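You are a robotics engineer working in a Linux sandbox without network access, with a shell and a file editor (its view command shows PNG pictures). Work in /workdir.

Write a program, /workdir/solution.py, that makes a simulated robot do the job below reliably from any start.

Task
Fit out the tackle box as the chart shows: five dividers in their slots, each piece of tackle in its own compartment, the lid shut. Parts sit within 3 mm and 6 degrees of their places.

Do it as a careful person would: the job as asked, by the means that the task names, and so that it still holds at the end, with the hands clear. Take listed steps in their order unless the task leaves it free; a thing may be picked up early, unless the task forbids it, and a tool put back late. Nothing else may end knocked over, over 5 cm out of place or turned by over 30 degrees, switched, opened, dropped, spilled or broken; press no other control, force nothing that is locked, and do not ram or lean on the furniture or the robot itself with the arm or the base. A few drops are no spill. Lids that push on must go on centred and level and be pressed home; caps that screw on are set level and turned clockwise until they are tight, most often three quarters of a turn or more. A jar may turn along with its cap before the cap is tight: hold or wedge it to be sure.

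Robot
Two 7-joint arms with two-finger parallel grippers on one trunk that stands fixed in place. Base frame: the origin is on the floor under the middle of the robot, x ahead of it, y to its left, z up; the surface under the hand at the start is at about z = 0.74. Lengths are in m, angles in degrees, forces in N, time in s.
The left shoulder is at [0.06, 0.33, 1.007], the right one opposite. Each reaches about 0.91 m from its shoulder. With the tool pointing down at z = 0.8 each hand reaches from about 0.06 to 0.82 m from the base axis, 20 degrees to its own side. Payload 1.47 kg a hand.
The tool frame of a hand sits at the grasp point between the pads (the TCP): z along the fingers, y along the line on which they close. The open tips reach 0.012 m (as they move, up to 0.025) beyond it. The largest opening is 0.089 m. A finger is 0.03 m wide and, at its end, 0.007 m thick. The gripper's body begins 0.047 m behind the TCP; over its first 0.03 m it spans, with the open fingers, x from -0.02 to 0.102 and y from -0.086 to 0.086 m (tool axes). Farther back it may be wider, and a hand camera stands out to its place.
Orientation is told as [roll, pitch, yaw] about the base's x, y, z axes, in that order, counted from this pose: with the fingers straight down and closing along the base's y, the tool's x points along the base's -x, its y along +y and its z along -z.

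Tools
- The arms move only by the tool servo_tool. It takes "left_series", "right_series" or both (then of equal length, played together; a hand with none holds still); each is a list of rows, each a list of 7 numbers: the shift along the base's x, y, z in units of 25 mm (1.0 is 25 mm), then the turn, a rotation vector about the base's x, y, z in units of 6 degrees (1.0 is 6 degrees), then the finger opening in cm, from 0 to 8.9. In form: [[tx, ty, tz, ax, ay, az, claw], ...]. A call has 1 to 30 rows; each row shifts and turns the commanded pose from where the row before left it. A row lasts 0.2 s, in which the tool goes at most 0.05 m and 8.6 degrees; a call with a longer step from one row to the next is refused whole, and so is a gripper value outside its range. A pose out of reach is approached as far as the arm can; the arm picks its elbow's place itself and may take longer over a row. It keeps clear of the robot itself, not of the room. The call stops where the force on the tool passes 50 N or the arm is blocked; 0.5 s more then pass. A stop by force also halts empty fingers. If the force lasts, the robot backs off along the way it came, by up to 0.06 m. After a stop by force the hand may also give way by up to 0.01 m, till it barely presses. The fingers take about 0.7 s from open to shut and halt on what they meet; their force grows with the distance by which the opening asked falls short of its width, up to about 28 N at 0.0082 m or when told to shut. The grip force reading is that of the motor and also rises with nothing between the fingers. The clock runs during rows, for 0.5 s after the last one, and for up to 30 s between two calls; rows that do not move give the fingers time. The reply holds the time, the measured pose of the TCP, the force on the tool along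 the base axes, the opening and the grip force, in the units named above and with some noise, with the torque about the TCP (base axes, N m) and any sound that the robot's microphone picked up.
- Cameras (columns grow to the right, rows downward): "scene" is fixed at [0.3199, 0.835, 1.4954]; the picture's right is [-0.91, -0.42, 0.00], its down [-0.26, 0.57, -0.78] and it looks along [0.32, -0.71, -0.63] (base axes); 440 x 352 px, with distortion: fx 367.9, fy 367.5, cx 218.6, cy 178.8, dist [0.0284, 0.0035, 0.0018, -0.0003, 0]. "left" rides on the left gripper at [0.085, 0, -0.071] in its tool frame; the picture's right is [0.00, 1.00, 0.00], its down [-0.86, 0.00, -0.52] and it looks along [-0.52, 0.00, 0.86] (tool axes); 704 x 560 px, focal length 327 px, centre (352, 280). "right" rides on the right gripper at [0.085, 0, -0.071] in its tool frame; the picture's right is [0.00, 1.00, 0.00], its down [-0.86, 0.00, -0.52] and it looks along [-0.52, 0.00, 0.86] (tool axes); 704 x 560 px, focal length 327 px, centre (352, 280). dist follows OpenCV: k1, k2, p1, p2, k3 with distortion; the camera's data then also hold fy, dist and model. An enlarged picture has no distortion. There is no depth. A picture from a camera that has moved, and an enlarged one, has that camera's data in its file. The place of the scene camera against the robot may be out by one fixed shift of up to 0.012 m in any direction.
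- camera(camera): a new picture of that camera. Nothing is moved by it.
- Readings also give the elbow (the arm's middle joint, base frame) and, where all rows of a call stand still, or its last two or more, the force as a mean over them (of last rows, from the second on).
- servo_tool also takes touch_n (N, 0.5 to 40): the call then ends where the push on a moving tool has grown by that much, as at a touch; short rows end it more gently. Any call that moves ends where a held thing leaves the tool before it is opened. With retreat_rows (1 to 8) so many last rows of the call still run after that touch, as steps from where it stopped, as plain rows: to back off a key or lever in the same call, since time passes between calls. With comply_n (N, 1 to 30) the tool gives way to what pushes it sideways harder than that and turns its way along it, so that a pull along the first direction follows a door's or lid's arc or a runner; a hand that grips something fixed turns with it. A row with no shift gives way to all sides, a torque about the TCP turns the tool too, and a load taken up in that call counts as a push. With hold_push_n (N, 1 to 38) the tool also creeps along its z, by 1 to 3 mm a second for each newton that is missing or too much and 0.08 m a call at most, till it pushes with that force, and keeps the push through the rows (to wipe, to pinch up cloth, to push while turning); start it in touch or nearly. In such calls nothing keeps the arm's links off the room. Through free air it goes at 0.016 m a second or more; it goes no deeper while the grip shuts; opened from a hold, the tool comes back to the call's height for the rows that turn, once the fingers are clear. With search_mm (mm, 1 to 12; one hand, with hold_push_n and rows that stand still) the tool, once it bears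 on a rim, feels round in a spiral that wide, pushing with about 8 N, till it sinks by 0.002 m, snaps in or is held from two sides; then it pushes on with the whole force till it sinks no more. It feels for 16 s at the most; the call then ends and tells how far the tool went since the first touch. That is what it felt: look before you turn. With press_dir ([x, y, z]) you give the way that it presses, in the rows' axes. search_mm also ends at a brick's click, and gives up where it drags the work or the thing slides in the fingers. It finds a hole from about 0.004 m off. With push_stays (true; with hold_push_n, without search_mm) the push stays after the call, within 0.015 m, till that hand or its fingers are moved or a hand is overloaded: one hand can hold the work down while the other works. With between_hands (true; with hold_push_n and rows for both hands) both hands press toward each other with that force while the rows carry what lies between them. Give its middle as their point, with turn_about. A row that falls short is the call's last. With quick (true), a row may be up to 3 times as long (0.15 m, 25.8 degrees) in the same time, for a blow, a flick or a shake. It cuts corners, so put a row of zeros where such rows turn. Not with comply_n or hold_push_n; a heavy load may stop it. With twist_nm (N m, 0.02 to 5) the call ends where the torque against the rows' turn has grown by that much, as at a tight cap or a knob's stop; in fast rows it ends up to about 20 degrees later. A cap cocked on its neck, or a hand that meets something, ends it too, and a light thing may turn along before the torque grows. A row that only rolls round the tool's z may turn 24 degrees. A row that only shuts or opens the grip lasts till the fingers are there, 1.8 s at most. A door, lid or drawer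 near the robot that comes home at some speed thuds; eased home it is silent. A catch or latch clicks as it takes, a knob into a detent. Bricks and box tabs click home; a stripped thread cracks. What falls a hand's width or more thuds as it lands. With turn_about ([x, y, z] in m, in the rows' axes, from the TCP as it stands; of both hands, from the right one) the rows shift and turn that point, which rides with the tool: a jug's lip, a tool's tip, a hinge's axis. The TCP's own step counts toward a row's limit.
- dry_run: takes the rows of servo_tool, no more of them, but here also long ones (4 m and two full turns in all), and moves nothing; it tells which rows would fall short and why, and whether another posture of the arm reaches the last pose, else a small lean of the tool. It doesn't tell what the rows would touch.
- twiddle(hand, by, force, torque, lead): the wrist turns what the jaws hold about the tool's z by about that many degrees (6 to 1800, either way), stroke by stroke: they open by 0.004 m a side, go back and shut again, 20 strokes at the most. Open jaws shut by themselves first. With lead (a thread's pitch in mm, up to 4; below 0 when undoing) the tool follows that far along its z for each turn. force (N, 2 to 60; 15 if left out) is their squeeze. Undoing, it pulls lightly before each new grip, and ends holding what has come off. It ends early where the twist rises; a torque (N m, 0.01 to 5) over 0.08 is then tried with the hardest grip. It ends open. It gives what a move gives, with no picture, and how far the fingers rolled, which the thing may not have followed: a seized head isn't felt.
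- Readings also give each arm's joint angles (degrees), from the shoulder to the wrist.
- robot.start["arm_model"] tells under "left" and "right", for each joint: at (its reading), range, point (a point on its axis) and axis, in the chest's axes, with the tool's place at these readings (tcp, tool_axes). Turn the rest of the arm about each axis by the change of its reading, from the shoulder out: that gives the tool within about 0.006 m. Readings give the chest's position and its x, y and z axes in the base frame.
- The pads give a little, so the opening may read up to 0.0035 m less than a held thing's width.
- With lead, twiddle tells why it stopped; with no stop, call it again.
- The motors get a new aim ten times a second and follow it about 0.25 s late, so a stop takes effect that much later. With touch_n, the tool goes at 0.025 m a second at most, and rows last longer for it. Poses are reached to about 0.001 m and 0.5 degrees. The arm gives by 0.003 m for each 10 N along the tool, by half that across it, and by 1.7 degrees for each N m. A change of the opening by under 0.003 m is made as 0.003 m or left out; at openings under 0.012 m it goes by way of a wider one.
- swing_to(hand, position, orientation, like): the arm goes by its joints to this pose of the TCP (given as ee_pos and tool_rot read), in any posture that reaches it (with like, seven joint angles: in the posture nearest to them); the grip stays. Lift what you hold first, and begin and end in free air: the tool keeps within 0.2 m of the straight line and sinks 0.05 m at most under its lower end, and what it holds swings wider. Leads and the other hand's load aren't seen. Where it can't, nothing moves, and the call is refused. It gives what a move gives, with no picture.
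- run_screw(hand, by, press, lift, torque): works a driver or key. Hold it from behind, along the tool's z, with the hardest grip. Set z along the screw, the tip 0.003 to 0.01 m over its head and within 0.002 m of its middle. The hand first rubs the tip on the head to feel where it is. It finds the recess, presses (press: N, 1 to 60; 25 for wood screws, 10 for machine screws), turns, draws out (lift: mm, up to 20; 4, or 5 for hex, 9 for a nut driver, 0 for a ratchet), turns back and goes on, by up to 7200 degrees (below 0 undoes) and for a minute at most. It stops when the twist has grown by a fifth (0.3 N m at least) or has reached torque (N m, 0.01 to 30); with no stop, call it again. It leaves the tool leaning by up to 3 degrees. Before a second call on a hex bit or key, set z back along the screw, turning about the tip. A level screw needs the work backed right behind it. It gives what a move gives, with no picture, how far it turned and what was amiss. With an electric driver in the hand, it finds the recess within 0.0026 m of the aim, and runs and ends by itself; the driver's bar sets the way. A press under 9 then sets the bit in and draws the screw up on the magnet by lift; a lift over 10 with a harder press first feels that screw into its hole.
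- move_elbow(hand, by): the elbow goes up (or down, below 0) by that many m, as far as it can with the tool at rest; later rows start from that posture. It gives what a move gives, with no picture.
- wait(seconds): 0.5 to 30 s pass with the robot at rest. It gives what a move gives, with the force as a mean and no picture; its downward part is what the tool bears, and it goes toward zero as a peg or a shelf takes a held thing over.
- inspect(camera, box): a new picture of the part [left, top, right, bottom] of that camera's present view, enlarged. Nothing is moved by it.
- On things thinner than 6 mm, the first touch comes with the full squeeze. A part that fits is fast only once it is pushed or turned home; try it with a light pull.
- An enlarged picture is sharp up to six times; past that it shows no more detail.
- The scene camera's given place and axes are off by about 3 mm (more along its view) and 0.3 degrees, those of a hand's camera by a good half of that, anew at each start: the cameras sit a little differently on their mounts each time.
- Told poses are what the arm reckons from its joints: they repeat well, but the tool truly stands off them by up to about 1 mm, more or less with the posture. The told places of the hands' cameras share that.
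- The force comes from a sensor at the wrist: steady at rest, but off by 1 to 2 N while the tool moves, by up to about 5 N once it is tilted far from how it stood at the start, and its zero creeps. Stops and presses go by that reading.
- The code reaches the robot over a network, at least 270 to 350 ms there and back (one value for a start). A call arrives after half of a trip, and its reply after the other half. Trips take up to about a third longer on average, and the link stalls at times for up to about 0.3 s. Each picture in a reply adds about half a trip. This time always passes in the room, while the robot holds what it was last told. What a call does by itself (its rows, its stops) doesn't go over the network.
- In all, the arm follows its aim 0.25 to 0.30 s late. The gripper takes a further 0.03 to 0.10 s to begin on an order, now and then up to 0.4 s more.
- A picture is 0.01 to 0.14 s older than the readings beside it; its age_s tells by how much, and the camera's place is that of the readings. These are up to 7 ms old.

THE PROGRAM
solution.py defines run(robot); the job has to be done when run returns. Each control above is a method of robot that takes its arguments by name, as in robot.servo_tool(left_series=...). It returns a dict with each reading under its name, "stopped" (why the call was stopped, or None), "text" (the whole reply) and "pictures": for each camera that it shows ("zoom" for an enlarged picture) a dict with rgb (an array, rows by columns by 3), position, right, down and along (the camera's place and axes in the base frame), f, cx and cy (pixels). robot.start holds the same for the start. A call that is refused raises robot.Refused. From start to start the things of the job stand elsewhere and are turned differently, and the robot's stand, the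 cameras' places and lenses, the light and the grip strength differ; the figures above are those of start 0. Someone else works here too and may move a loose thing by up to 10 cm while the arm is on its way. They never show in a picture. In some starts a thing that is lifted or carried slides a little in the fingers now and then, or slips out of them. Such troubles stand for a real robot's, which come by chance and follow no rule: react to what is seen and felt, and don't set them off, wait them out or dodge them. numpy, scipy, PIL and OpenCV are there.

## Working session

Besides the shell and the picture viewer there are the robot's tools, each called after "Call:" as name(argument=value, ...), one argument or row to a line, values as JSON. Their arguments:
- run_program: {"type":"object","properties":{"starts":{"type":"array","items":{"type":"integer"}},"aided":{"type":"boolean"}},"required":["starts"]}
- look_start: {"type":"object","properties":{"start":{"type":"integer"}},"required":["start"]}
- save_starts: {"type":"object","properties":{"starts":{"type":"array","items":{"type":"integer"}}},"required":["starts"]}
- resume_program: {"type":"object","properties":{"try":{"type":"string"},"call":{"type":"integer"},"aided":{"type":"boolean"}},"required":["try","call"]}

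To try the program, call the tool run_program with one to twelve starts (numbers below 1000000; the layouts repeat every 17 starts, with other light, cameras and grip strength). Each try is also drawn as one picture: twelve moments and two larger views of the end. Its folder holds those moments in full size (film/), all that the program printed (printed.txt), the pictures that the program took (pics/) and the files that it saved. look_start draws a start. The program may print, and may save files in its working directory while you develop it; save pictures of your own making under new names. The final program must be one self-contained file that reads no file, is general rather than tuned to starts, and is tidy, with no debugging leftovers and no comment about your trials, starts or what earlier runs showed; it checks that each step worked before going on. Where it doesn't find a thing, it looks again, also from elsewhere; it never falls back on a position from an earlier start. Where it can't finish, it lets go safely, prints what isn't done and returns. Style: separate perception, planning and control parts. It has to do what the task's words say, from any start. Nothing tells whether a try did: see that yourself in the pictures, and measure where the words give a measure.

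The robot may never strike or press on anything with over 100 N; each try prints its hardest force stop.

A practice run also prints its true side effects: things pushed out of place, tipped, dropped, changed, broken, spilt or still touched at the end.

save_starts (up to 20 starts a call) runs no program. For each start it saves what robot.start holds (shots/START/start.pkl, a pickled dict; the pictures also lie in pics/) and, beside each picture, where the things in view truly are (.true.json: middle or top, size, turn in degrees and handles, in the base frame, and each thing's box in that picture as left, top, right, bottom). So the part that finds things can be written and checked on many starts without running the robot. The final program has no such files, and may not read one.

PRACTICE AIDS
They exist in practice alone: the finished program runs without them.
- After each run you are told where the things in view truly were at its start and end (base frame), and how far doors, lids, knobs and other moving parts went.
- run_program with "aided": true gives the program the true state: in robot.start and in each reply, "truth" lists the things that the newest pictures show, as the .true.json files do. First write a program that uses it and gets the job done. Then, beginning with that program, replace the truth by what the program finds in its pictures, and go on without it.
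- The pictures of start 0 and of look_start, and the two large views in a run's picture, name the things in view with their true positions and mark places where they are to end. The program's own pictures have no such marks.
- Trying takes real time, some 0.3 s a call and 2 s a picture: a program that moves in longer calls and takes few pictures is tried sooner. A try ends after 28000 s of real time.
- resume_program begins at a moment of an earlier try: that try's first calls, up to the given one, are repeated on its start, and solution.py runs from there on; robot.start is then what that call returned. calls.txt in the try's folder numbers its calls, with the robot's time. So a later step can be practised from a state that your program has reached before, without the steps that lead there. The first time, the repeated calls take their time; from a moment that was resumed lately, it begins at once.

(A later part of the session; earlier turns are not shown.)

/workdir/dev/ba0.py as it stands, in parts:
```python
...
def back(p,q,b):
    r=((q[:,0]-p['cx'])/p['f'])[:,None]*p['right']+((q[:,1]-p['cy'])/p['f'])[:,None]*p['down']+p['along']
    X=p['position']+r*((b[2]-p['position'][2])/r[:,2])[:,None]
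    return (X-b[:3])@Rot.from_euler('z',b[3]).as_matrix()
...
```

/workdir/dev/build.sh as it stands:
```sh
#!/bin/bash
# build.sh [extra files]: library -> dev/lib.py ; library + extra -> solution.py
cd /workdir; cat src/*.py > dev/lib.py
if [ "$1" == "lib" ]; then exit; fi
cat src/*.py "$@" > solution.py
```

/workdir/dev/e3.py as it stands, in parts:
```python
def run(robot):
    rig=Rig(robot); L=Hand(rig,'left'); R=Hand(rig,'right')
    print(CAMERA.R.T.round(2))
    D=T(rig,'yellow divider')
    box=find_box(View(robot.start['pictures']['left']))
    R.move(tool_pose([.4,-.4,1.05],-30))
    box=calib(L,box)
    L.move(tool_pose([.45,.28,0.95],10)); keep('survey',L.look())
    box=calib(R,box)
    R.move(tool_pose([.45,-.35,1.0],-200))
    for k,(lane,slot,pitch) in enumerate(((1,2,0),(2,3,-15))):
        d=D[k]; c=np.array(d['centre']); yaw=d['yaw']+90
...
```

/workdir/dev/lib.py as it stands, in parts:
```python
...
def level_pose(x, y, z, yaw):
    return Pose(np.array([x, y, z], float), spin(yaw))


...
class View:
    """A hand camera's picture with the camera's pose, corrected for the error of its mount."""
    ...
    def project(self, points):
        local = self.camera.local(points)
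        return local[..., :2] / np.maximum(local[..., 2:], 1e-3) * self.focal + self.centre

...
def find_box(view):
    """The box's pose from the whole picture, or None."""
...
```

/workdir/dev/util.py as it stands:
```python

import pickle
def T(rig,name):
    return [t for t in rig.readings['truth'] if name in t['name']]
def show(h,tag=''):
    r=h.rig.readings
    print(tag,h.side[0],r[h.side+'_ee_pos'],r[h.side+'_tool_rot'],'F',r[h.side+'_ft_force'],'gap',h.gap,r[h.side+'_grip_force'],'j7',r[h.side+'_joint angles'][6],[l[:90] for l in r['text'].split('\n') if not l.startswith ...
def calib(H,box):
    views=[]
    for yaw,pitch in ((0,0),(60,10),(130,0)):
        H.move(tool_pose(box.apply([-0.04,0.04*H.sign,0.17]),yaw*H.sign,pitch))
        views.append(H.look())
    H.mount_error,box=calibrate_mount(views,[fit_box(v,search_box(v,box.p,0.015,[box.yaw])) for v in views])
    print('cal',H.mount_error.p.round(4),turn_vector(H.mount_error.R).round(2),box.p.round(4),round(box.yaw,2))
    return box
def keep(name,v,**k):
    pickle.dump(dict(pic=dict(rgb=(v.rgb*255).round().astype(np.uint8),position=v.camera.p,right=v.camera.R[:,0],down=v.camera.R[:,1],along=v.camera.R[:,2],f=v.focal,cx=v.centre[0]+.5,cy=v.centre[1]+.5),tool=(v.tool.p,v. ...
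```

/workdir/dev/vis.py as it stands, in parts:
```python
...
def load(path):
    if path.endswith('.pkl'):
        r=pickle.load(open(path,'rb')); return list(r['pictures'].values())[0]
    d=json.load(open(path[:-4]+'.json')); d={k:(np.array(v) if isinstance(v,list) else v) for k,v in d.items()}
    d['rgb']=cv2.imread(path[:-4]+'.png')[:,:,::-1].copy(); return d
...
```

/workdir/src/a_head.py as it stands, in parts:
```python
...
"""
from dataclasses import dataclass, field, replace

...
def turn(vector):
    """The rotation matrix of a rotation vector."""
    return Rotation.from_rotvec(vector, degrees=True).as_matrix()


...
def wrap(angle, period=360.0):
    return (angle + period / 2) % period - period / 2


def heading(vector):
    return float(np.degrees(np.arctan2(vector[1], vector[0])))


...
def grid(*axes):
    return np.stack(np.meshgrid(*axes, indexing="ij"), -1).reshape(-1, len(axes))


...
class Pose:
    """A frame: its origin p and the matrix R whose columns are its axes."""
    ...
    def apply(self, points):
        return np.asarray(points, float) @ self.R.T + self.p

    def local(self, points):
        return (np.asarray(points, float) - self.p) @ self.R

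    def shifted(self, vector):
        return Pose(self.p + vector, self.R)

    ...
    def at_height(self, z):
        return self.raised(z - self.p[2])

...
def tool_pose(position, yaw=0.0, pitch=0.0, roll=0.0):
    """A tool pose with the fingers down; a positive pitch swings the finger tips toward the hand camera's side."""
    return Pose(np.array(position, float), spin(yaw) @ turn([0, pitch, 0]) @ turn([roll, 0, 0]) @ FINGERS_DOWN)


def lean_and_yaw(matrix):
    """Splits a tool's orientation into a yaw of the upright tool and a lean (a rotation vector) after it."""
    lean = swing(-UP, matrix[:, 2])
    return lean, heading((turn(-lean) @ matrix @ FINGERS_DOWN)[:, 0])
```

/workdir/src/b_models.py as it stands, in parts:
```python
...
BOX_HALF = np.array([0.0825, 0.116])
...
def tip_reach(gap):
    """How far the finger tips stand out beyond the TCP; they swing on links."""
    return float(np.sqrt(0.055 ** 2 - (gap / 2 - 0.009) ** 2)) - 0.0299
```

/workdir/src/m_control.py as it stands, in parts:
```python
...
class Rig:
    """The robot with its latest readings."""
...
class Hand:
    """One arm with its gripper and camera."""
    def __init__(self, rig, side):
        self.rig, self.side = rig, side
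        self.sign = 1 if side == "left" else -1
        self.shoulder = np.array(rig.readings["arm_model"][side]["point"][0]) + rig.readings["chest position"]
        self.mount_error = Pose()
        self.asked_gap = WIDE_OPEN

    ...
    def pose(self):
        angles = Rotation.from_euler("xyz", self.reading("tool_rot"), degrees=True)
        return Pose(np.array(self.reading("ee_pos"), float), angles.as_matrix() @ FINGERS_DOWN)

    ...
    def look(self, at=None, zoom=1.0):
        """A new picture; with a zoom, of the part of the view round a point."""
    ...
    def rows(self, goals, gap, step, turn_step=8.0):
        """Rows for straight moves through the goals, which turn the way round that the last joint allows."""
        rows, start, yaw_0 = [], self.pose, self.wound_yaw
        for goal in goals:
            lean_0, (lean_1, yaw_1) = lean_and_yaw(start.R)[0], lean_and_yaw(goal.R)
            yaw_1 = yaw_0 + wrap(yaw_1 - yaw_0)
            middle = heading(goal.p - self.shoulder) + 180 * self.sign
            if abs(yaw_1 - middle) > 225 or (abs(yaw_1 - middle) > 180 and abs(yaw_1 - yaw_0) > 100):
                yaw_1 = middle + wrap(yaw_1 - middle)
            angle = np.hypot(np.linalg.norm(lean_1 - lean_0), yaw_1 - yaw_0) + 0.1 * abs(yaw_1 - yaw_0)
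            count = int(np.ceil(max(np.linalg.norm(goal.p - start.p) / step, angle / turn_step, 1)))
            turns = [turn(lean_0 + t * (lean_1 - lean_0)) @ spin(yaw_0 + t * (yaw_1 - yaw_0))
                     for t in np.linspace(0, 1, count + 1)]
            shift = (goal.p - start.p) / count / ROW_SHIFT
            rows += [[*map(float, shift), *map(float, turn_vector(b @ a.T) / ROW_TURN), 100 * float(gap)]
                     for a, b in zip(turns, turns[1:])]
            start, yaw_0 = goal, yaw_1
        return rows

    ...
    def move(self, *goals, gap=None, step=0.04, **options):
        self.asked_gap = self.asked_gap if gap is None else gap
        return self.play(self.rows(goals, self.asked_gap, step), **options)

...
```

```bash
cd /workdir; grep -v "^\[{" runs/006_start10/printed.txt | head -n 42 | cut -c1-250; cat > dev/tk.py <<'E'
import sys,pickle,cv2,numpy as np
out=sys.argv[1]; cols=int(sys.argv[2]); sc=float(sys.argv[3]); ims=[]
for f in sys.argv[4:]:
    im=pickle.load(open(f,'rb'))['pic']['rgb'][:,:,::-1]; im=cv2.resize(im,(int(704*sc),int(560*sc)),interpolation=cv2.INTER_AREA if sc<1 else cv2.INTER_CUBIC)
    cv2.putText(im,f.split('/')[-1][:-4],(5,18),0,0.55,(0,255,255),1); ims.append(im)
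while len(ims)%cols: ims.append(np.zeros_like(ims[0]))
cv2.imwrite(out,np.vstack([np.hstack(ims[i:i+cols]) for i in range(0,len(ims),cols)]))
E
P=runs/006_start10; python3 dev/tk.py dev/a.png 3 0.8 $P/hover0.pkl $P/heldL0.pkl $P/heldR0.pkl $P/after1.pkl $P/heldL1.pkl $P/heldR1.pkl $P/survey.pkl $P/lidside.pkl $P/shut.pkl
```

```text
[[ 0.    1.    0.  ]
 [-0.86  0.   -0.52]
 [-0.52  0.    0.86]]
cal [ 0.0007  0.0007 -0.0003] [ 0.01 -0.11  0.17] [ 0.4809 -0.0042  0.776 ] -3.55
cal [-0.0003  0.0021 -0.0001] [-0.07  0.12  0.05] [ 0.4799 -0.0057  0.776 ] -3.32
down l [0.4676, 0.3433, 0.7899] [0.0, -0.2, -5.8] F [0.0, -0.1, 0.4] gap 0.0248 0.0 j7 -162.6 
grip l [0.4675, 0.3435, 0.7898] [0.0, -0.2, -5.8] F [0.1, -0.1, 0.3] gap 0.0028 24.9 j7 -162.6 
up l [0.4672, 0.344, 0.8498] [0.0, -0.2, -5.8] F [0.0, 0.0, 0.0] gap 0.0028 24.5 j7 -160.8 
over l [0.4825, 0.0308, 0.8172] [0.1, -0.1, -3.3] F [0.3, 0.2, 0.1] gap 0.0028 24.5 j7 -121.0 
fix l [0.4832, 0.0318, 0.8187] [0.1, -0.1, -3.3] F [0.0, 0.0, 0.0] gap 0.0028 24.9 j7 -121.2 
  err [0.6 0.4 0.4]
fix l [0.4822, 0.031, 0.8187] [-0.2, -0.5, -2.8] F [-0.2, 0.0, 0.2] gap 0.0028 24.6 j7 -120.4 
  err [-0.4 -0.4  0.4]
fix l [0.4825, 0.0308, 0.8187] [-0.4, 0.2, -3.3] F [0.0, -0.1, 0.1] gap 0.0028 24.8 j7 -121.4 
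  err [-0.1 -0.6  0.4]
 r [0.4704, -0.1676, 0.8861] [0.3, 0.1, 86.8] F [0.5, 0.2, 0.0] gap 0.0888 0.0 j7 114.2 
insert l [0.4822, 0.0317, 0.8133] [-0.2, 0.1, -3.3] F [0.1, -0.1, 0.0] gap 0.0028 25.2 j7 -120.9 ['stopped in row 3 (left hand): the force on the tool changed by as much as was asked; the c']
  err [-0.4  0.3 32. ]
down l [0.4572, 0.3048, 0.7898] [-0.1, -15.0, -6.4] F [0.2, -0.1, 0.1] gap 0.0248 0.0 j7 -137.0 
grip l [0.4571, 0.3048, 0.7898] [-0.1, -15.0, -6.3] F [-0.1, 0.0, 0.1] gap 0.0028 24.8 j7 -137.0 
up l [0.4563, 0.3046, 0.8496] [-0.1, -15.0, -6.3] F [0.2, 0.0, -0.2] gap 0.0028 24.5 j7 -143.9 
over l [0.5292, -0.0098, 0.8179] [-0.4, -15.1, -3.5] F [0.0, -0.3, 0.0] gap 0.0028 24.6 j7 -104.8 
fix l [0.5275, -0.0075, 0.8178] [0.4, -14.9, -3.7] F [0.1, 0.1, 0.0] gap 0.0028 25.0 j7 -104.8 
  err [-0.4  0.8 -0.5]
fix l [0.5281, -0.0085, 0.8188] [-0.4, -15.0, -3.5] F [0.2, 0.3, 0.0] gap 0.0028 25.3 j7 -104.8 
  err [ 0.2 -0.2  0.5]
fix l [0.5281, -0.0082, 0.8187] [-0.3, -15.0, -3.5] F [0.2, -0.1, 0.1] gap 0.0028 24.9 j7 -104.8 
  err [0.2 0.1 0.4]
 r [0.5219, -0.2088, 0.8861] [0.3, 0.1, 86.7] F [-0.1, -0.5, -0.2] gap 0.0888 0.0 j7 103.9 
insert l [0.5283, -0.0089, 0.7831] [0.4, -14.9, -3.7] F [-0.1, 0.3, 1.1] gap 0.0028 24.5 j7 -100.9 ['stopped in row 11 (left hand): the force on the tool changed by as much as was asked; the ']
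  err [ 0.4 -0.6  1.8]
 r [0.6751, -0.096, 0.9509] [-0.1, -0.3, -93.2] F [0.3, -0.1, -0.2] gap 0.0 23.3 j7 -66.5 
 r [0.6743, -0.0967, 0.9038] [0.1, 0.1, -93.3] F [0.3, 0.3, -0.3] gap 0.0 23.1 j7 -66.5 
115 r [0.631, -0.0948, 0.9272] [0.2, 0.1, -93.3] F [0.2, 0.0, 0.1] gap 0.0 22.5 j7 -64.7 
[110.0] [0.479, -0.006, 0.758]
105 r [0.6091, -0.0934, 0.9382] [-0.4, 0.0, -93.3] F [0.3, 0.2, 0.0] gap 0.0 22.8 j7 -63.8 
[102.1] [0.479, -0.006, 0.758]
95 r [0.5847, -0.092, 0.9448] [0.1, -0.2, -93.3] F [-0.2, 0.1, -0.3] gap 0.0 22.8 j7 -62.3 
[93.6] [0.479, -0.006, 0.758]
85 r [0.5589, -0.0899, 0.9459] [-0.2, 0.1, -93.3] F [0.2, 0.3, 0.0] gap 0.0 22.4 j7 -61.1 
[84.2] [0.479, -0.006, 0.758]
75 r [0.5341, -0.0892, 0.9448] [-0.2, 0.1, -93.3] F [0.4, 0.0, 0.0] gap 0.0 23.1 j7 -59.8 
```

View /workdir/dev/a.png

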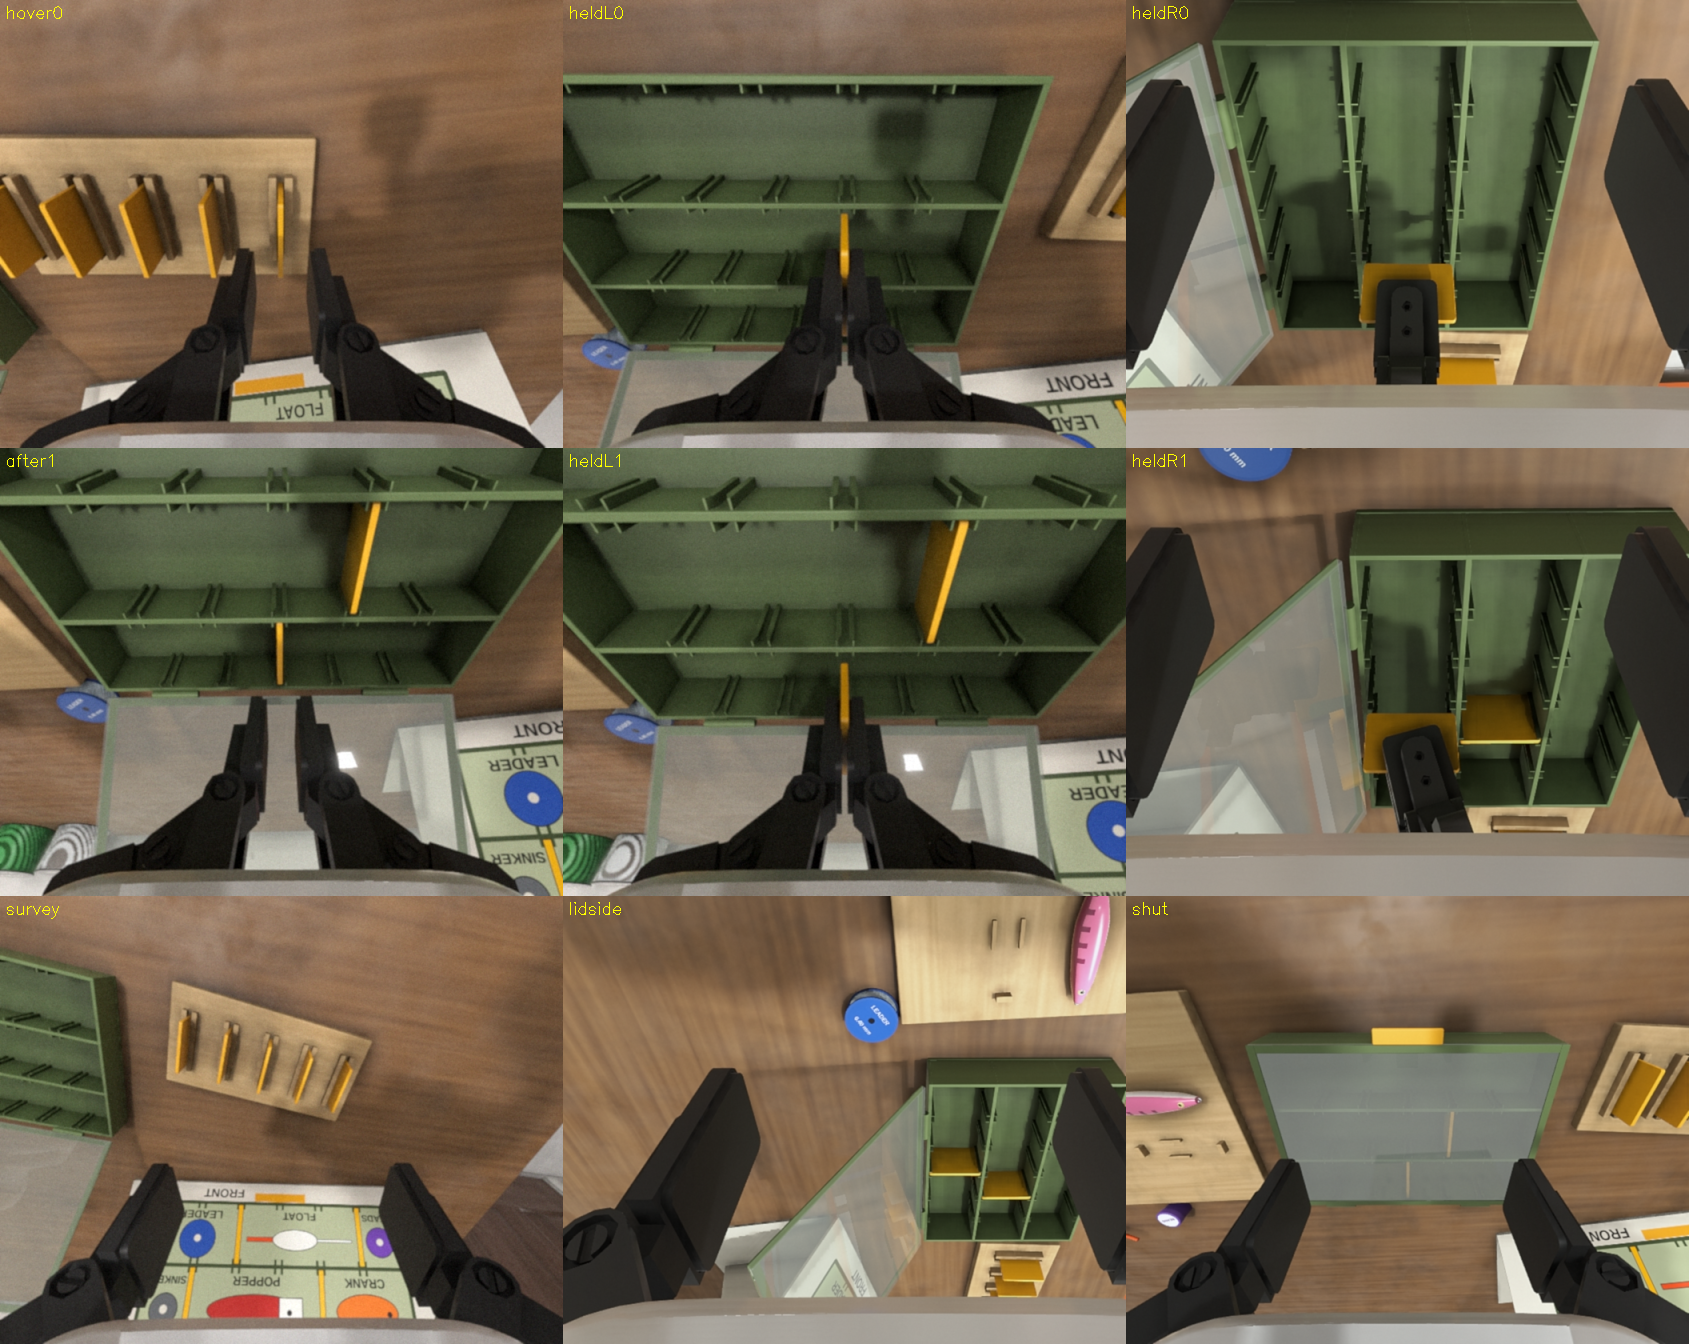

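```bash
cd /workdir; cat >> src/b_models.py <<'E'

@dataclass(frozen=True, eq=False)
class Block:
    """A cuboid: the pose of its middle and its half sizes."""
    pose: Pose
    half: np.ndarray

    @staticmethod
    def spanning(low, high, frame=Pose()):
        low, high = np.array(low, float), np.array(high, float)
        return Block(frame @ Pose((low + high) / 2), np.abs(high - low) / 2)

    def moved(self, frame):
        return Block(frame @ self.pose, self.half)

    def distance(self, points):
        excess = np.abs(self.pose.local(points)) - self.half
        return np.linalg.norm(np.maximum(excess, 0), axis=-1) + np.minimum(excess.max(-1), 0)

    def corners(self):
        return self.pose.apply(grid([-1, 1], [-1, 1], [-1, 1]) * self.half)

    def surface(self, spacing):
        points = grid(*(np.linspace(-1, 1, int(np.ceil(2 * half / spacing)) + 1) for half in self.half))
        return self.pose.apply(points[np.abs(points).max(1) > 0.999] * self.half)


def finger_blocks(gap):
    """The fingers in the tool frame: a plate with a narrower bar on its back."""
    tip, pad = tip_reach(gap), gap / 2
    return [Block.spanning((-width, side * (pad + inner), tip - low), (width, side * (pad + outer), tip - 0.044))
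            for side in (-1, 1) for width, inner, outer, low in ((0.015, 0, 0.007, 0), (0.009, 0.007, 0.0135, 0.005))]


def body_blocks(gap):
    """The rest of the hand in the tool frame: links, housing, wrist and camera."""
    tip, pad, elbow = tip_reach(gap), gap / 2, 0.054 + 0.37 * gap
    blocks = [Block.spanning((-0.027, -0.054, -0.045), (0.027, 0.054, -0.080)),
              Block.spanning((-0.057, -0.050, -0.080), (0.045, 0.050, -0.150)),
              Block.spanning((-0.050, -0.050, -0.150), (0.050, 0.050, -0.290)),
              Block.spanning((0.045, -0.016, -0.064), (0.104, 0.016, -0.125))]
    for side in (-1, 1):
        blocks += [Block.spanning((-0.015, side * pad, tip - 0.039), (0.015, side * (pad + 0.018), tip - 0.070)),
                   Block.spanning((-0.009, side * pad, tip - 0.049), (0.009, side * (pad + 0.028), tip - 0.070)),
                   Block.spanning((-0.008, side * pad, tip - 0.057), (0.008, side * (pad + 0.038), tip - 0.080)),
                   Block.spanning((-0.008, side * 0.04, tip - 0.066), (0.008, side * elbow, tip - 0.095))]
    return blocks


LID_OPEN = 125.0
HINGE = np.array([0.084, 0.0, 0.001])
LID_LENGTH, TAB_END = 0.167, 0.180


def lid_frame(box, angle):
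    """The lid's frame: the origin on the hinge, the lid along -x."""
    return box @ Pose(HINGE, turn([0, angle, 0]))


def lid_blocks(box, angle=LID_OPEN):
    frame = lid_frame(box, angle)
    return [Block.spanning((0, -BOX_HALF[1], -0.001), (-LID_LENGTH, BOX_HALF[1], 0.003), frame),
            Block.spanning((-LID_LENGTH, -0.02, -0.001), (-TAB_END, 0.02, 0.004), frame)]

E
cat > src/j_plan.py <<'E'

# ======================================================================================================================
# Planning
# ======================================================================================================================

@dataclass(frozen=True, eq=False)
class Reach:
    """What one arm can reach, from its model."""
    shoulder: np.ndarray
    length: float
    wrist_back: float
    wrist_aside: float
    sign: int

    @staticmethod
    def of(readings, side):
        model = readings["arm_model"][side]
        points = np.array(model["point"])
        wrist = Pose(np.array(model["tcp"]), np.array(model["tool_axes"]).T).local(points[5])
        length = np.linalg.norm(points[3] - points[1]) + np.linalg.norm(points[5] - points[3])
        return Reach(points[1] + readings["chest position"], length, -wrist[2], np.hypot(*wrist[:2]),
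                     1 if side == "left" else -1)

    def spare(self, tool):
        """How much farther the arm could stretch at that pose."""
        shoulder = tool.local(self.shoulder)
        return self.length - np.hypot(shoulder[2] + self.wrist_back, np.hypot(*shoulder[:2]) - self.wrist_aside)

    def middle_yaw(self, tool):
        """The yaw at which the last joint is in the middle of its range of nearly one turn."""
        return heading(tool.p - self.wrist_back * tool.R[:, 2] - self.shoulder) + 180 * self.sign

    def spare_turn(self, tool):
        """How far the tool's yaw is from where the last joint's range ends."""
        return 180 - abs(wrap(lean_and_yaw(tool.R)[1] - self.middle_yaw(tool)))


@lru_cache(maxsize=None)
def _hand_points(gap_mm):
    gap = gap_mm / 1000
    return (np.concatenate([block.surface(0.004) for block in finger_blocks(gap)]),
            np.concatenate([block.surface(0.014) for block in body_blocks(gap)]))


def clearance(points, obstacles):
    """The least distance of the points from the obstacles; below 0 where they overlap."""
    middle = points.mean(0)
    radius = np.linalg.norm(points - middle, axis=1).max()
    least = 0.1
    for obstacle in obstacles:
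        if obstacle.distance(middle) - radius < least:
            least = min(least, obstacle.distance(points).min())
    return float(least)


def finger_clearance(tool, gap, obstacles):
    return clearance(tool.apply(_hand_points(round(gap * 1000))[0]), obstacles)


def body_clearance(tool, gap, obstacles):
    return clearance(tool.apply(_hand_points(round(gap * 1000))[1]), obstacles)


def hand_clearance(tool, gap, obstacles):
    return min(finger_clearance(tool, gap, obstacles), body_clearance(tool, gap, obstacles))

E
sed -i 's/^from dataclasses import dataclass, field, replace/from dataclasses import dataclass, field, replace\nfrom functools import lru_cache/' src/a_head.py
python3 - <<'E'
s=open('/workdir/src/m_control.py').read()
s=s.replace('''        self.shoulder = np.array(rig.readings["arm_model"][side]["point"][0]) + rig.readings["chest position"]
''','''        self.reach = Reach.of(rig.readings, side)
''').replace("middle = heading(goal.p - self.shoulder) + 180 * self.sign","middle = self.reach.middle_yaw(goal)").replace("> 225 or","> 200 or")
open('/workdir/src/m_control.py','w').write(s)
E
cat > dev/e4.py <<'E'
def run(robot):
    rig=Rig(robot); L=Hand(rig,'left'); R=Hand(rig,'right')
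    TR={}
    def upd():
        for t in rig.readings['truth']:
            if 'yellow' not in t['name']: TR[t['name']]=t
    upd()
    L.move(tool_pose([.45,.10,1.05],0)); v=L.look(); box=find_box(v); upd()
    keep('Ls0',v,truth=rig.readings['truth'])
    L.move(tool_pose([.42,.33,1.0],10)); 
    box=calib(R,box)
    for k,(x,y,yaw) in enumerate(((.36,-.16,-20),(.36,-.40,-30),(.56,-.40,-30),(.56,-.2,-20))):
        R.move(tool_pose([x,y,1.0],yaw)); v=R.look(); upd(); keep(f'Rs{k}',v,truth=rig.readings['truth'],box=(box.p,box.R))
    obs=lid_blocks(box)+[Block.spanning([*-BOX_HALF,-.04],[*BOX_HALF,0],box)]
    for name in ['minnow','pencil','crank','popper','sinker','tub','float','spool']:
        t=[t for n,t in TR.items() if name in n][0]; c=np.array(t['centre'])
        used=[]
        for k,want in enumerate((t['yaw']+70,t['yaw'])):
            C=[]
            for dy in (0,15,-15,30,-30,45,-45,60,-60):
              for flip in (0,180):
                for pitch in (0,-15,15,-30,30):
                  for roll in (0,-15,15):
                    g=tool_pose(c,want+dy+flip,pitch,roll); g=g.shifted(-g.R[:,2]*0.09)
                    if R.reach.spare(g)<0.015 or R.reach.spare_turn(g)<15: continue
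                    C.append((abs(dy)+abs(pitch)+2*abs(roll)+abs(wrap(want+dy+flip-R.wound_yaw))*.02,g))
            C.sort(key=lambda a:a[0])
            g=next((g for _,g in C if hand_clearance(g,0.0888,obs)>0.02),None)
            if g is None: print('no view',name); continue
            def safe(p):
                q=p.at_height(0.96); d=q.p-R.reach.shoulder; d[2]=0; n=np.linalg.norm(d)
                return q.shifted(-d/n*max(0,n-0.6))
            near=max(np.linalg.norm((x.p-lid_frame(box,125).apply([-.1,-.1,0]))[:2]) <0.2 for x in (g,R.pose))
            R.move(*([safe(R.pose),safe(g),g] if near else [g]),step=0.048)
            v=R.look(); upd(); keep(f'{name}{k}',v,truth=rig.readings['truth'],box=(box.p,box.R))
            if np.linalg.norm(R.pose.p-g.p)>0.003: show(R,name)
    R.move(safe(R.pose),tool_pose([.4,-.4,1.0],-30))
    box=calib(L,box)
    for k,(x,y,yaw,pitch) in enumerate(((box.p[0]-.08,.28,10,0),(box.p[0]-0.02,box.p[1]+.27,10,-20))):
        L.move(tool_pose([x,y,1.0],yaw,pitch)); v=L.look(); keep(f'Ls{k+1}',v,truth=rig.readings['truth'],box=(box.p,box.R))
    D=T(rig,'yellow divider')
    for k in (0,2):
        d=D[k]; g=tool_pose(np.array(d['centre'])+[0,0,0.09],d['yaw']+90+90*k); L.move(g); keep(f'div{k}',L.look(),truth=rig.readings['truth'],box=(box.p,box.R))
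E
dev/build.sh dev/util.py dev/e4.py
```

```text
(no output)
```

Call:
run_program(
  starts=[0,1,4,6],
  aided=true,
)

```text
start 0: the program ran to its end; ended at 122 s after 65 calls; force stops 0; side effects: none; picture: runs/007_start0/film.png
truly, at the start (base frame, m): tackle box middle [0.63, 0.005, 0.758], turned -94.0 degrees; yellow divider middle [0.643, 0.327, 0.767], turned -82.0 degrees; yellow divider middle [0.648, 0.287, 0.767], turned -82.0 degrees; yellow divider middle [0.654, 0.248, 0.767], turned -82.0 degrees; yellow divider middle [0.659, 0.208, 0.767], turned -82.0 degrees; yellow divider middle [0.665, 0.169, 0.767], turned -82.0 degrees; green minnow lure middle [0.466, -0.227, 0.749], turned -89.0 degrees; pink pencil lure middle [0.59, -0.235, 0.76], turned -90.0 degrees; orange crank lure middle [0.58, -0.354, 0.76], turned -90.0 degrees; red popper lure middle [0.588, -0.42, 0.748], turned -178.0 degrees; bell sinker middle [0.633, -0.355, 0.763], turned -90.0 degrees; purple bead tub middle [0.515, -0.374, 0.763], turned 89.0 degrees; white float middle [0.76, -0.193, 0.748], turned 115.0 degrees; blue leader spool middle [0.687, -0.174, 0.76], turned 151.0 degrees; tackle board middle [0.615, -0.285, 0.75], turned -90.0 degrees; divider board middle [0.654, 0.248, 0.75], turned -82.0 degrees
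truly, at the end (base frame, m): tackle box middle [0.63, 0.005, 0.758], turned -94.0 degrees; yellow divider middle [0.643, 0.327, 0.767], turned -82.0 degrees; yellow divider middle [0.648, 0.287, 0.767], turned -82.0 degrees; yellow divider middle [0.654, 0.248, 0.767], turned -82.0 degrees; yellow divider middle [0.659, 0.208, 0.767], turned -82.0 degrees; yellow divider middle [0.665, 0.169, 0.767], turned -82.0 degrees; green minnow lure middle [0.466, -0.227, 0.749], turned -89.0 degrees; pink pencil lure middle [0.59, -0.235, 0.76], turned -90.0 degrees; orange crank lure middle [0.58, -0.354, 0.76], turned -90.0 degrees; red popper lure middle [0.588, -0.42, 0.748], turned -178.0 degrees; bell sinker middle [0.633, -0.355, 0.763], turned -90.0 degrees; purple bead tub middle [0.515, -0.374, 0.763], turned 89.0 degrees; white float middle [0.76, -0.193, 0.748], turned 115.0 degrees; blue leader spool middle [0.687, -0.174, 0.76], turned 151.0 degrees; divider board middle [0.654, 0.248, 0.75], turned -82.0 degrees; chart middle [0.921, 0.333, 0.873], turned -104.0 degrees
truly, parts that move: tackle box lid turns from 0 (shut) to 125 (open) degrees: 125 at the start, 125 to 125 on the way, 125 at the end
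cal [-0.0008 -0.0001 -0.0026] [-0.04 -0.06  0.29] [0.6316 0.0037 0.776 ] -5.03
cal [0.0006 0.0002 0.0011] [-0.08 -0.14  0.25] [0.6289 0.0035 0.776 ] -4.57

start 1: the program ran to its end; ended at 118 s after 65 calls; force stops 0; side effects: none; picture: runs/007_start1/film.png
truly, at the start (base frame, m): tackle box middle [0.592, -0.021, 0.758], turned -90.0 degrees; yellow divider middle [0.565, 0.3, 0.767], turned -90.0 degrees; yellow divider middle [0.565, 0.26, 0.767], turned -90.0 degrees; yellow divider middle [0.565, 0.22, 0.767], turned -90.0 degrees; yellow divider middle [0.565, 0.18, 0.767], turned -90.0 degrees; yellow divider middle [0.565, 0.14, 0.767], turned -90.0 degrees; green minnow lure middle [0.432, -0.373, 0.748], turned -76.0 degrees; pink pencil lure middle [0.54, -0.285, 0.76], turned -90.0 degrees; orange crank lure middle [0.53, -0.404, 0.76], turned -90.0 degrees; red popper lure middle [0.522, -0.494, 0.748], turned 38.0 degrees; bell sinker middle [0.583, -0.405, 0.763], turned -90.0 degrees; purple bead tub middle [0.405, -0.122, 0.751], turned -123.0 degrees; white float middle [0.703, -0.292, 0.749], turned -170.0 degrees; blue leader spool middle [0.68, -0.417, 0.758], turned 121.0 degrees; divider board middle [0.565, 0.22, 0.75], turned -90.0 degrees; tackle box lid middle [0.727, -0.021, 0.847], turned to 125.0 degrees (shut 0.0, open 125.0)
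truly, at the end (base frame, m): tackle box middle [0.592, -0.021, 0.758], turned -90.0 degrees; yellow divider middle [0.565, 0.3, 0.767], turned -90.0 degrees; yellow divider middle [0.565, 0.26, 0.767], turned -90.0 degrees; yellow divider middle [0.565, 0.22, 0.767], turned -90.0 degrees; yellow divider middle [0.565, 0.18, 0.767], turned -90.0 degrees; yellow divider middle [0.565, 0.14, 0.767], turned -90.0 degrees; green minnow lure middle [0.432, -0.373, 0.748], turned -76.0 degrees; pink pencil lure middle [0.54, -0.285, 0.76], turned -90.0 degrees; orange crank lure middle [0.53, -0.404, 0.76], turned -90.0 degrees; red popper lure middle [0.522, -0.494, 0.748], turned 38.0 degrees; bell sinker middle [0.583, -0.405, 0.763], turned -90.0 degrees; purple bead tub middle [0.405, -0.122, 0.751], turned -123.0 degrees; white float middle [0.703, -0.292, 0.749], turned -170.0 degrees; blue leader spool middle [0.68, -0.417, 0.758], turned 121.0 degrees; divider board middle [0.565, 0.22, 0.75], turned -90.0 degrees; chart middle [0.81, 0.266, 0.873], turned -87.0 degrees
truly, parts that move: tackle box lid turns from 0 (shut) to 125 (open) degrees: 125 at the start, 125 to 125 on the way, 125 at the end
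cal [ 0.0004 -0.0013 -0.0047] [ 0.16 -0.11  0.06] [ 0.592  -0.0204  0.776 ] 0.14
cal [ 0.001  -0.0005 -0.0024] [ 0.16 -0.1  -0.21] [ 0.5931 -0.0217  0.776 ] 0.49

start 4: the program ran to its end; ended at 155 s after 70 calls; force stops 0; side effects: none; picture: runs/007_start4/film.png
truly, at the start (base frame, m): tackle box middle [0.533, 0.057, 0.758], turned -84.0 degrees; yellow divider middle [0.515, 0.396, 0.767], turned -103.0 degrees; yellow divider middle [0.506, 0.357, 0.767], turned -103.0 degrees; yellow divider middle [0.497, 0.318, 0.767], turned -103.0 degrees; yellow divider middle [0.488, 0.279, 0.767], turned -103.0 degrees; yellow divider middle [0.479, 0.24, 0.767], turned -103.0 degrees; green minnow lure middle [0.459, -0.401, 0.748], turned 147.0 degrees; pink pencil lure middle [0.49, -0.185, 0.76], turned -90.0 degrees; orange crank lure middle [0.48, -0.304, 0.76], turned -90.0 degrees; red popper lure middle [0.381, -0.097, 0.748], turned -162.0 degrees; bell sinker middle [0.533, -0.305, 0.763], turned -90.0 degrees; purple bead tub middle [0.585, -0.088, 0.753], turned -180.0 degrees; white float middle [0.589, -0.193, 0.76], turned -65.0 degrees; blue leader spool middle [0.663, -0.143, 0.748], turned -11.0 degrees; tackle board middle [0.515, -0.235, 0.75], turned -90.0 degrees; tackle box lid middle [0.667, 0.071, 0.847], turned to 125.0 degrees (shut 0.0, open 125.0)
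truly, at the end (base frame, m): tackle box middle [0.533, 0.057, 0.758], turned -84.0 degrees; yellow divider middle [0.515, 0.396, 0.767], turned -103.0 degrees; yellow divider middle [0.506, 0.357, 0.767], turned -103.0 degrees; yellow divider middle [0.497, 0.318, 0.767], turned -103.0 degrees; yellow divider middle [0.488, 0.279, 0.767], turned -103.0 degrees; yellow divider middle [0.479, 0.24, 0.767], turned -103.0 degrees; green minnow lure middle [0.459, -0.401, 0.748], turned 147.0 degrees; pink pencil lure middle [0.49, -0.185, 0.76], turned -90.0 degrees; orange crank lure middle [0.48, -0.304, 0.76], turned -90.0 degrees; red popper lure middle [0.381, -0.097, 0.748], turned -162.0 degrees; bell sinker middle [0.533, -0.305, 0.763], turned -90.0 degrees; white float middle [0.589, -0.193, 0.76], turned -65.0 degrees; blue leader spool middle [0.663, -0.143, 0.748], turned -11.0 degrees; divider board middle [0.497, 0.318, 0.75], turned -103.0 degrees; chart middle [0.787, 0.367, 0.873], turned -86.0 degrees; tackle box lid middle [0.667, 0.071, 0.847], turned to 125.0 degrees (shut 0.0, open 125.0)
truly, parts that move: tackle box lid turns from 0 (shut) to 125 (open) degrees: 125 at the start, 125 to 125 on the way, 125 at the end
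cal [-0.0004 -0.002  -0.0006] [ 0.02 -0.33  0.18] [0.5341 0.0568 0.776 ] 5.77
cal [-0.0012  0.0022 -0.0011] [ 0.19 -0.16  0.09] [0.5316 0.0561 0.776 ] 5.91

start 6: the program ran to its end; ended at 143 s after 66 calls; force stops 0; side effects: none; picture: runs/007_start6/film.png
truly, at the start (base frame, m): tackle box middle [0.619, -0.033, 0.758], turned -103.0 degrees; yellow divider middle [0.615, 0.3, 0.767], turned -90.0 degrees; yellow divider middle [0.615, 0.26, 0.767], turned -90.0 degrees; yellow divider middle [0.615, 0.22, 0.767], turned -90.0 degrees; yellow divider middle [0.615, 0.18, 0.767], turned -90.0 degrees; yellow divider middle [0.615, 0.14, 0.767], turned -90.0 degrees; green minnow lure middle [0.466, -0.295, 0.748], turned 48.0 degrees; pink pencil lure middle [0.59, -0.285, 0.76], turned -90.0 degrees; orange crank lure middle [0.58, -0.404, 0.76], turned -90.0 degrees; red popper lure middle [0.787, -0.246, 0.748], turned 145.0 degrees; bell sinker middle [0.633, -0.405, 0.763], turned -90.0 degrees; purple bead tub middle [0.524, -0.481, 0.753], turned 10.0 degrees; white float middle [0.72, -0.282, 0.76], turned 90.0 degrees; blue leader spool middle [0.58, -0.484, 0.748], turned -54.0 degrees; tackle box lid middle [0.75, -0.064, 0.847], turned to 125.0 degrees (shut 0.0, open 125.0); divider board middle [0.615, 0.22, 0.75], turned -90.0 degrees
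truly, at the end (base frame, m): tackle box middle [0.619, -0.033, 0.758], turned -103.0 degrees; yellow divider middle [0.615, 0.3, 0.767], turned -90.0 degrees; yellow divider middle [0.615, 0.26, 0.767], turned -90.0 degrees; yellow divider middle [0.615, 0.22, 0.767], turned -90.0 degrees; yellow divider middle [0.615, 0.18, 0.767], turned -90.0 degrees; yellow divider middle [0.615, 0.14, 0.767], turned -90.0 degrees; green minnow lure middle [0.466, -0.295, 0.748], turned 48.0 degrees; pink pencil lure middle [0.59, -0.285, 0.76], turned -90.0 degrees; orange crank lure middle [0.58, -0.404, 0.76], turned -90.0 degrees; red popper lure middle [0.787, -0.246, 0.748], turned 145.0 degrees; bell sinker middle [0.633, -0.405, 0.763], turned -90.0 degrees; purple bead tub middle [0.524, -0.481, 0.753], turned 10.0 degrees; white float middle [0.72, -0.282, 0.76], turned 90.0 degrees; blue leader spool middle [0.58, -0.484, 0.748], turned -54.0 degrees; divider board middle [0.615, 0.22, 0.75], turned -90.0 degrees; chart middle [0.915, 0.31, 0.873], turned -103.0 degrees
truly, parts that move: tackle box lid turns from 0 (shut) to 125 (open) degrees: 125 at the start, 125 to 125 on the way, 125 at the end
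cal [ 0.0018 -0.0007  0.0004] [-0.01 -0.03 -0.07] [ 0.6194 -0.0342  0.776 ] -13.14
cal [0.0013 0.0017 0.0021] [-0.02  0.01 -0.26] [ 0.6184 -0.0319  0.776 ] -12.96
```

```bash
ls /workdir/runs
```

```text
002_start1
003_start5
004_start5
005_start2
006_start10
007_start0
007_start1
007_start4
007_start6
```

```bash
cd /workdir; cat > dev/data.py <<'E'
import sys,glob,pickle; sys.path.insert(0,'/workdir/dev')
from lib import *
def loadv(f):
    d=pickle.load(open(f,'rb')); v=View(d['pic'],Pose(),Pose(*d['tool']),d['gap']); v.d=d; return v
def tr(v,name):
    r=[t for t in v.d['truth'] if name in t['name']]; return r[0] if r else None
def save(n,im): cv2.imwrite(n,np.ascontiguousarray((np.clip(im,0,1)*255).astype(np.uint8)[:,:,::-1]))
NAMES=['minnow','pencil','crank','popper','sinker','tub','float','spool']
def rectv(v,c,yaw,w,h,res):
    u,t=np.meshgrid((np.arange(int(w/res))+.5)*res-w/2,(np.arange(int(h/res))+.5)*res-h/2)
    X=level_pose(*c,yaw).apply(np.stack([u,-t,0*u],-1)); q=v.project(X).astype(np.float32)
    return cv2.remap(v.rgb,q[...,0],q[...,1],cv2.INTER_CUBIC)
E
python3 - <<'E'
import sys; sys.path.insert(0,'dev')
from data import *
rows=[]
for n in NAMES:
    row=[]
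    for s in (0,1,4,6):
        v=loadv(f'runs/007_start{s}/{n}0.pkl'); t=tr(v,n)
        im=rectv(v,t['centre'],t['yaw'],0.12,0.05,0.0003)
        for k in range(-5,6): im[:5 if k else 12,200+int(k*33.33)]=(0,1,1)
        for k in range(-2,3): im[83+int(k*33.33),:5 if k else 12]=(0,1,1)
        row.append(im)
    rows.append(np.hstack(row))
save('dev/a.png',np.vstack(rows))
E
```

```text
(no output)
```

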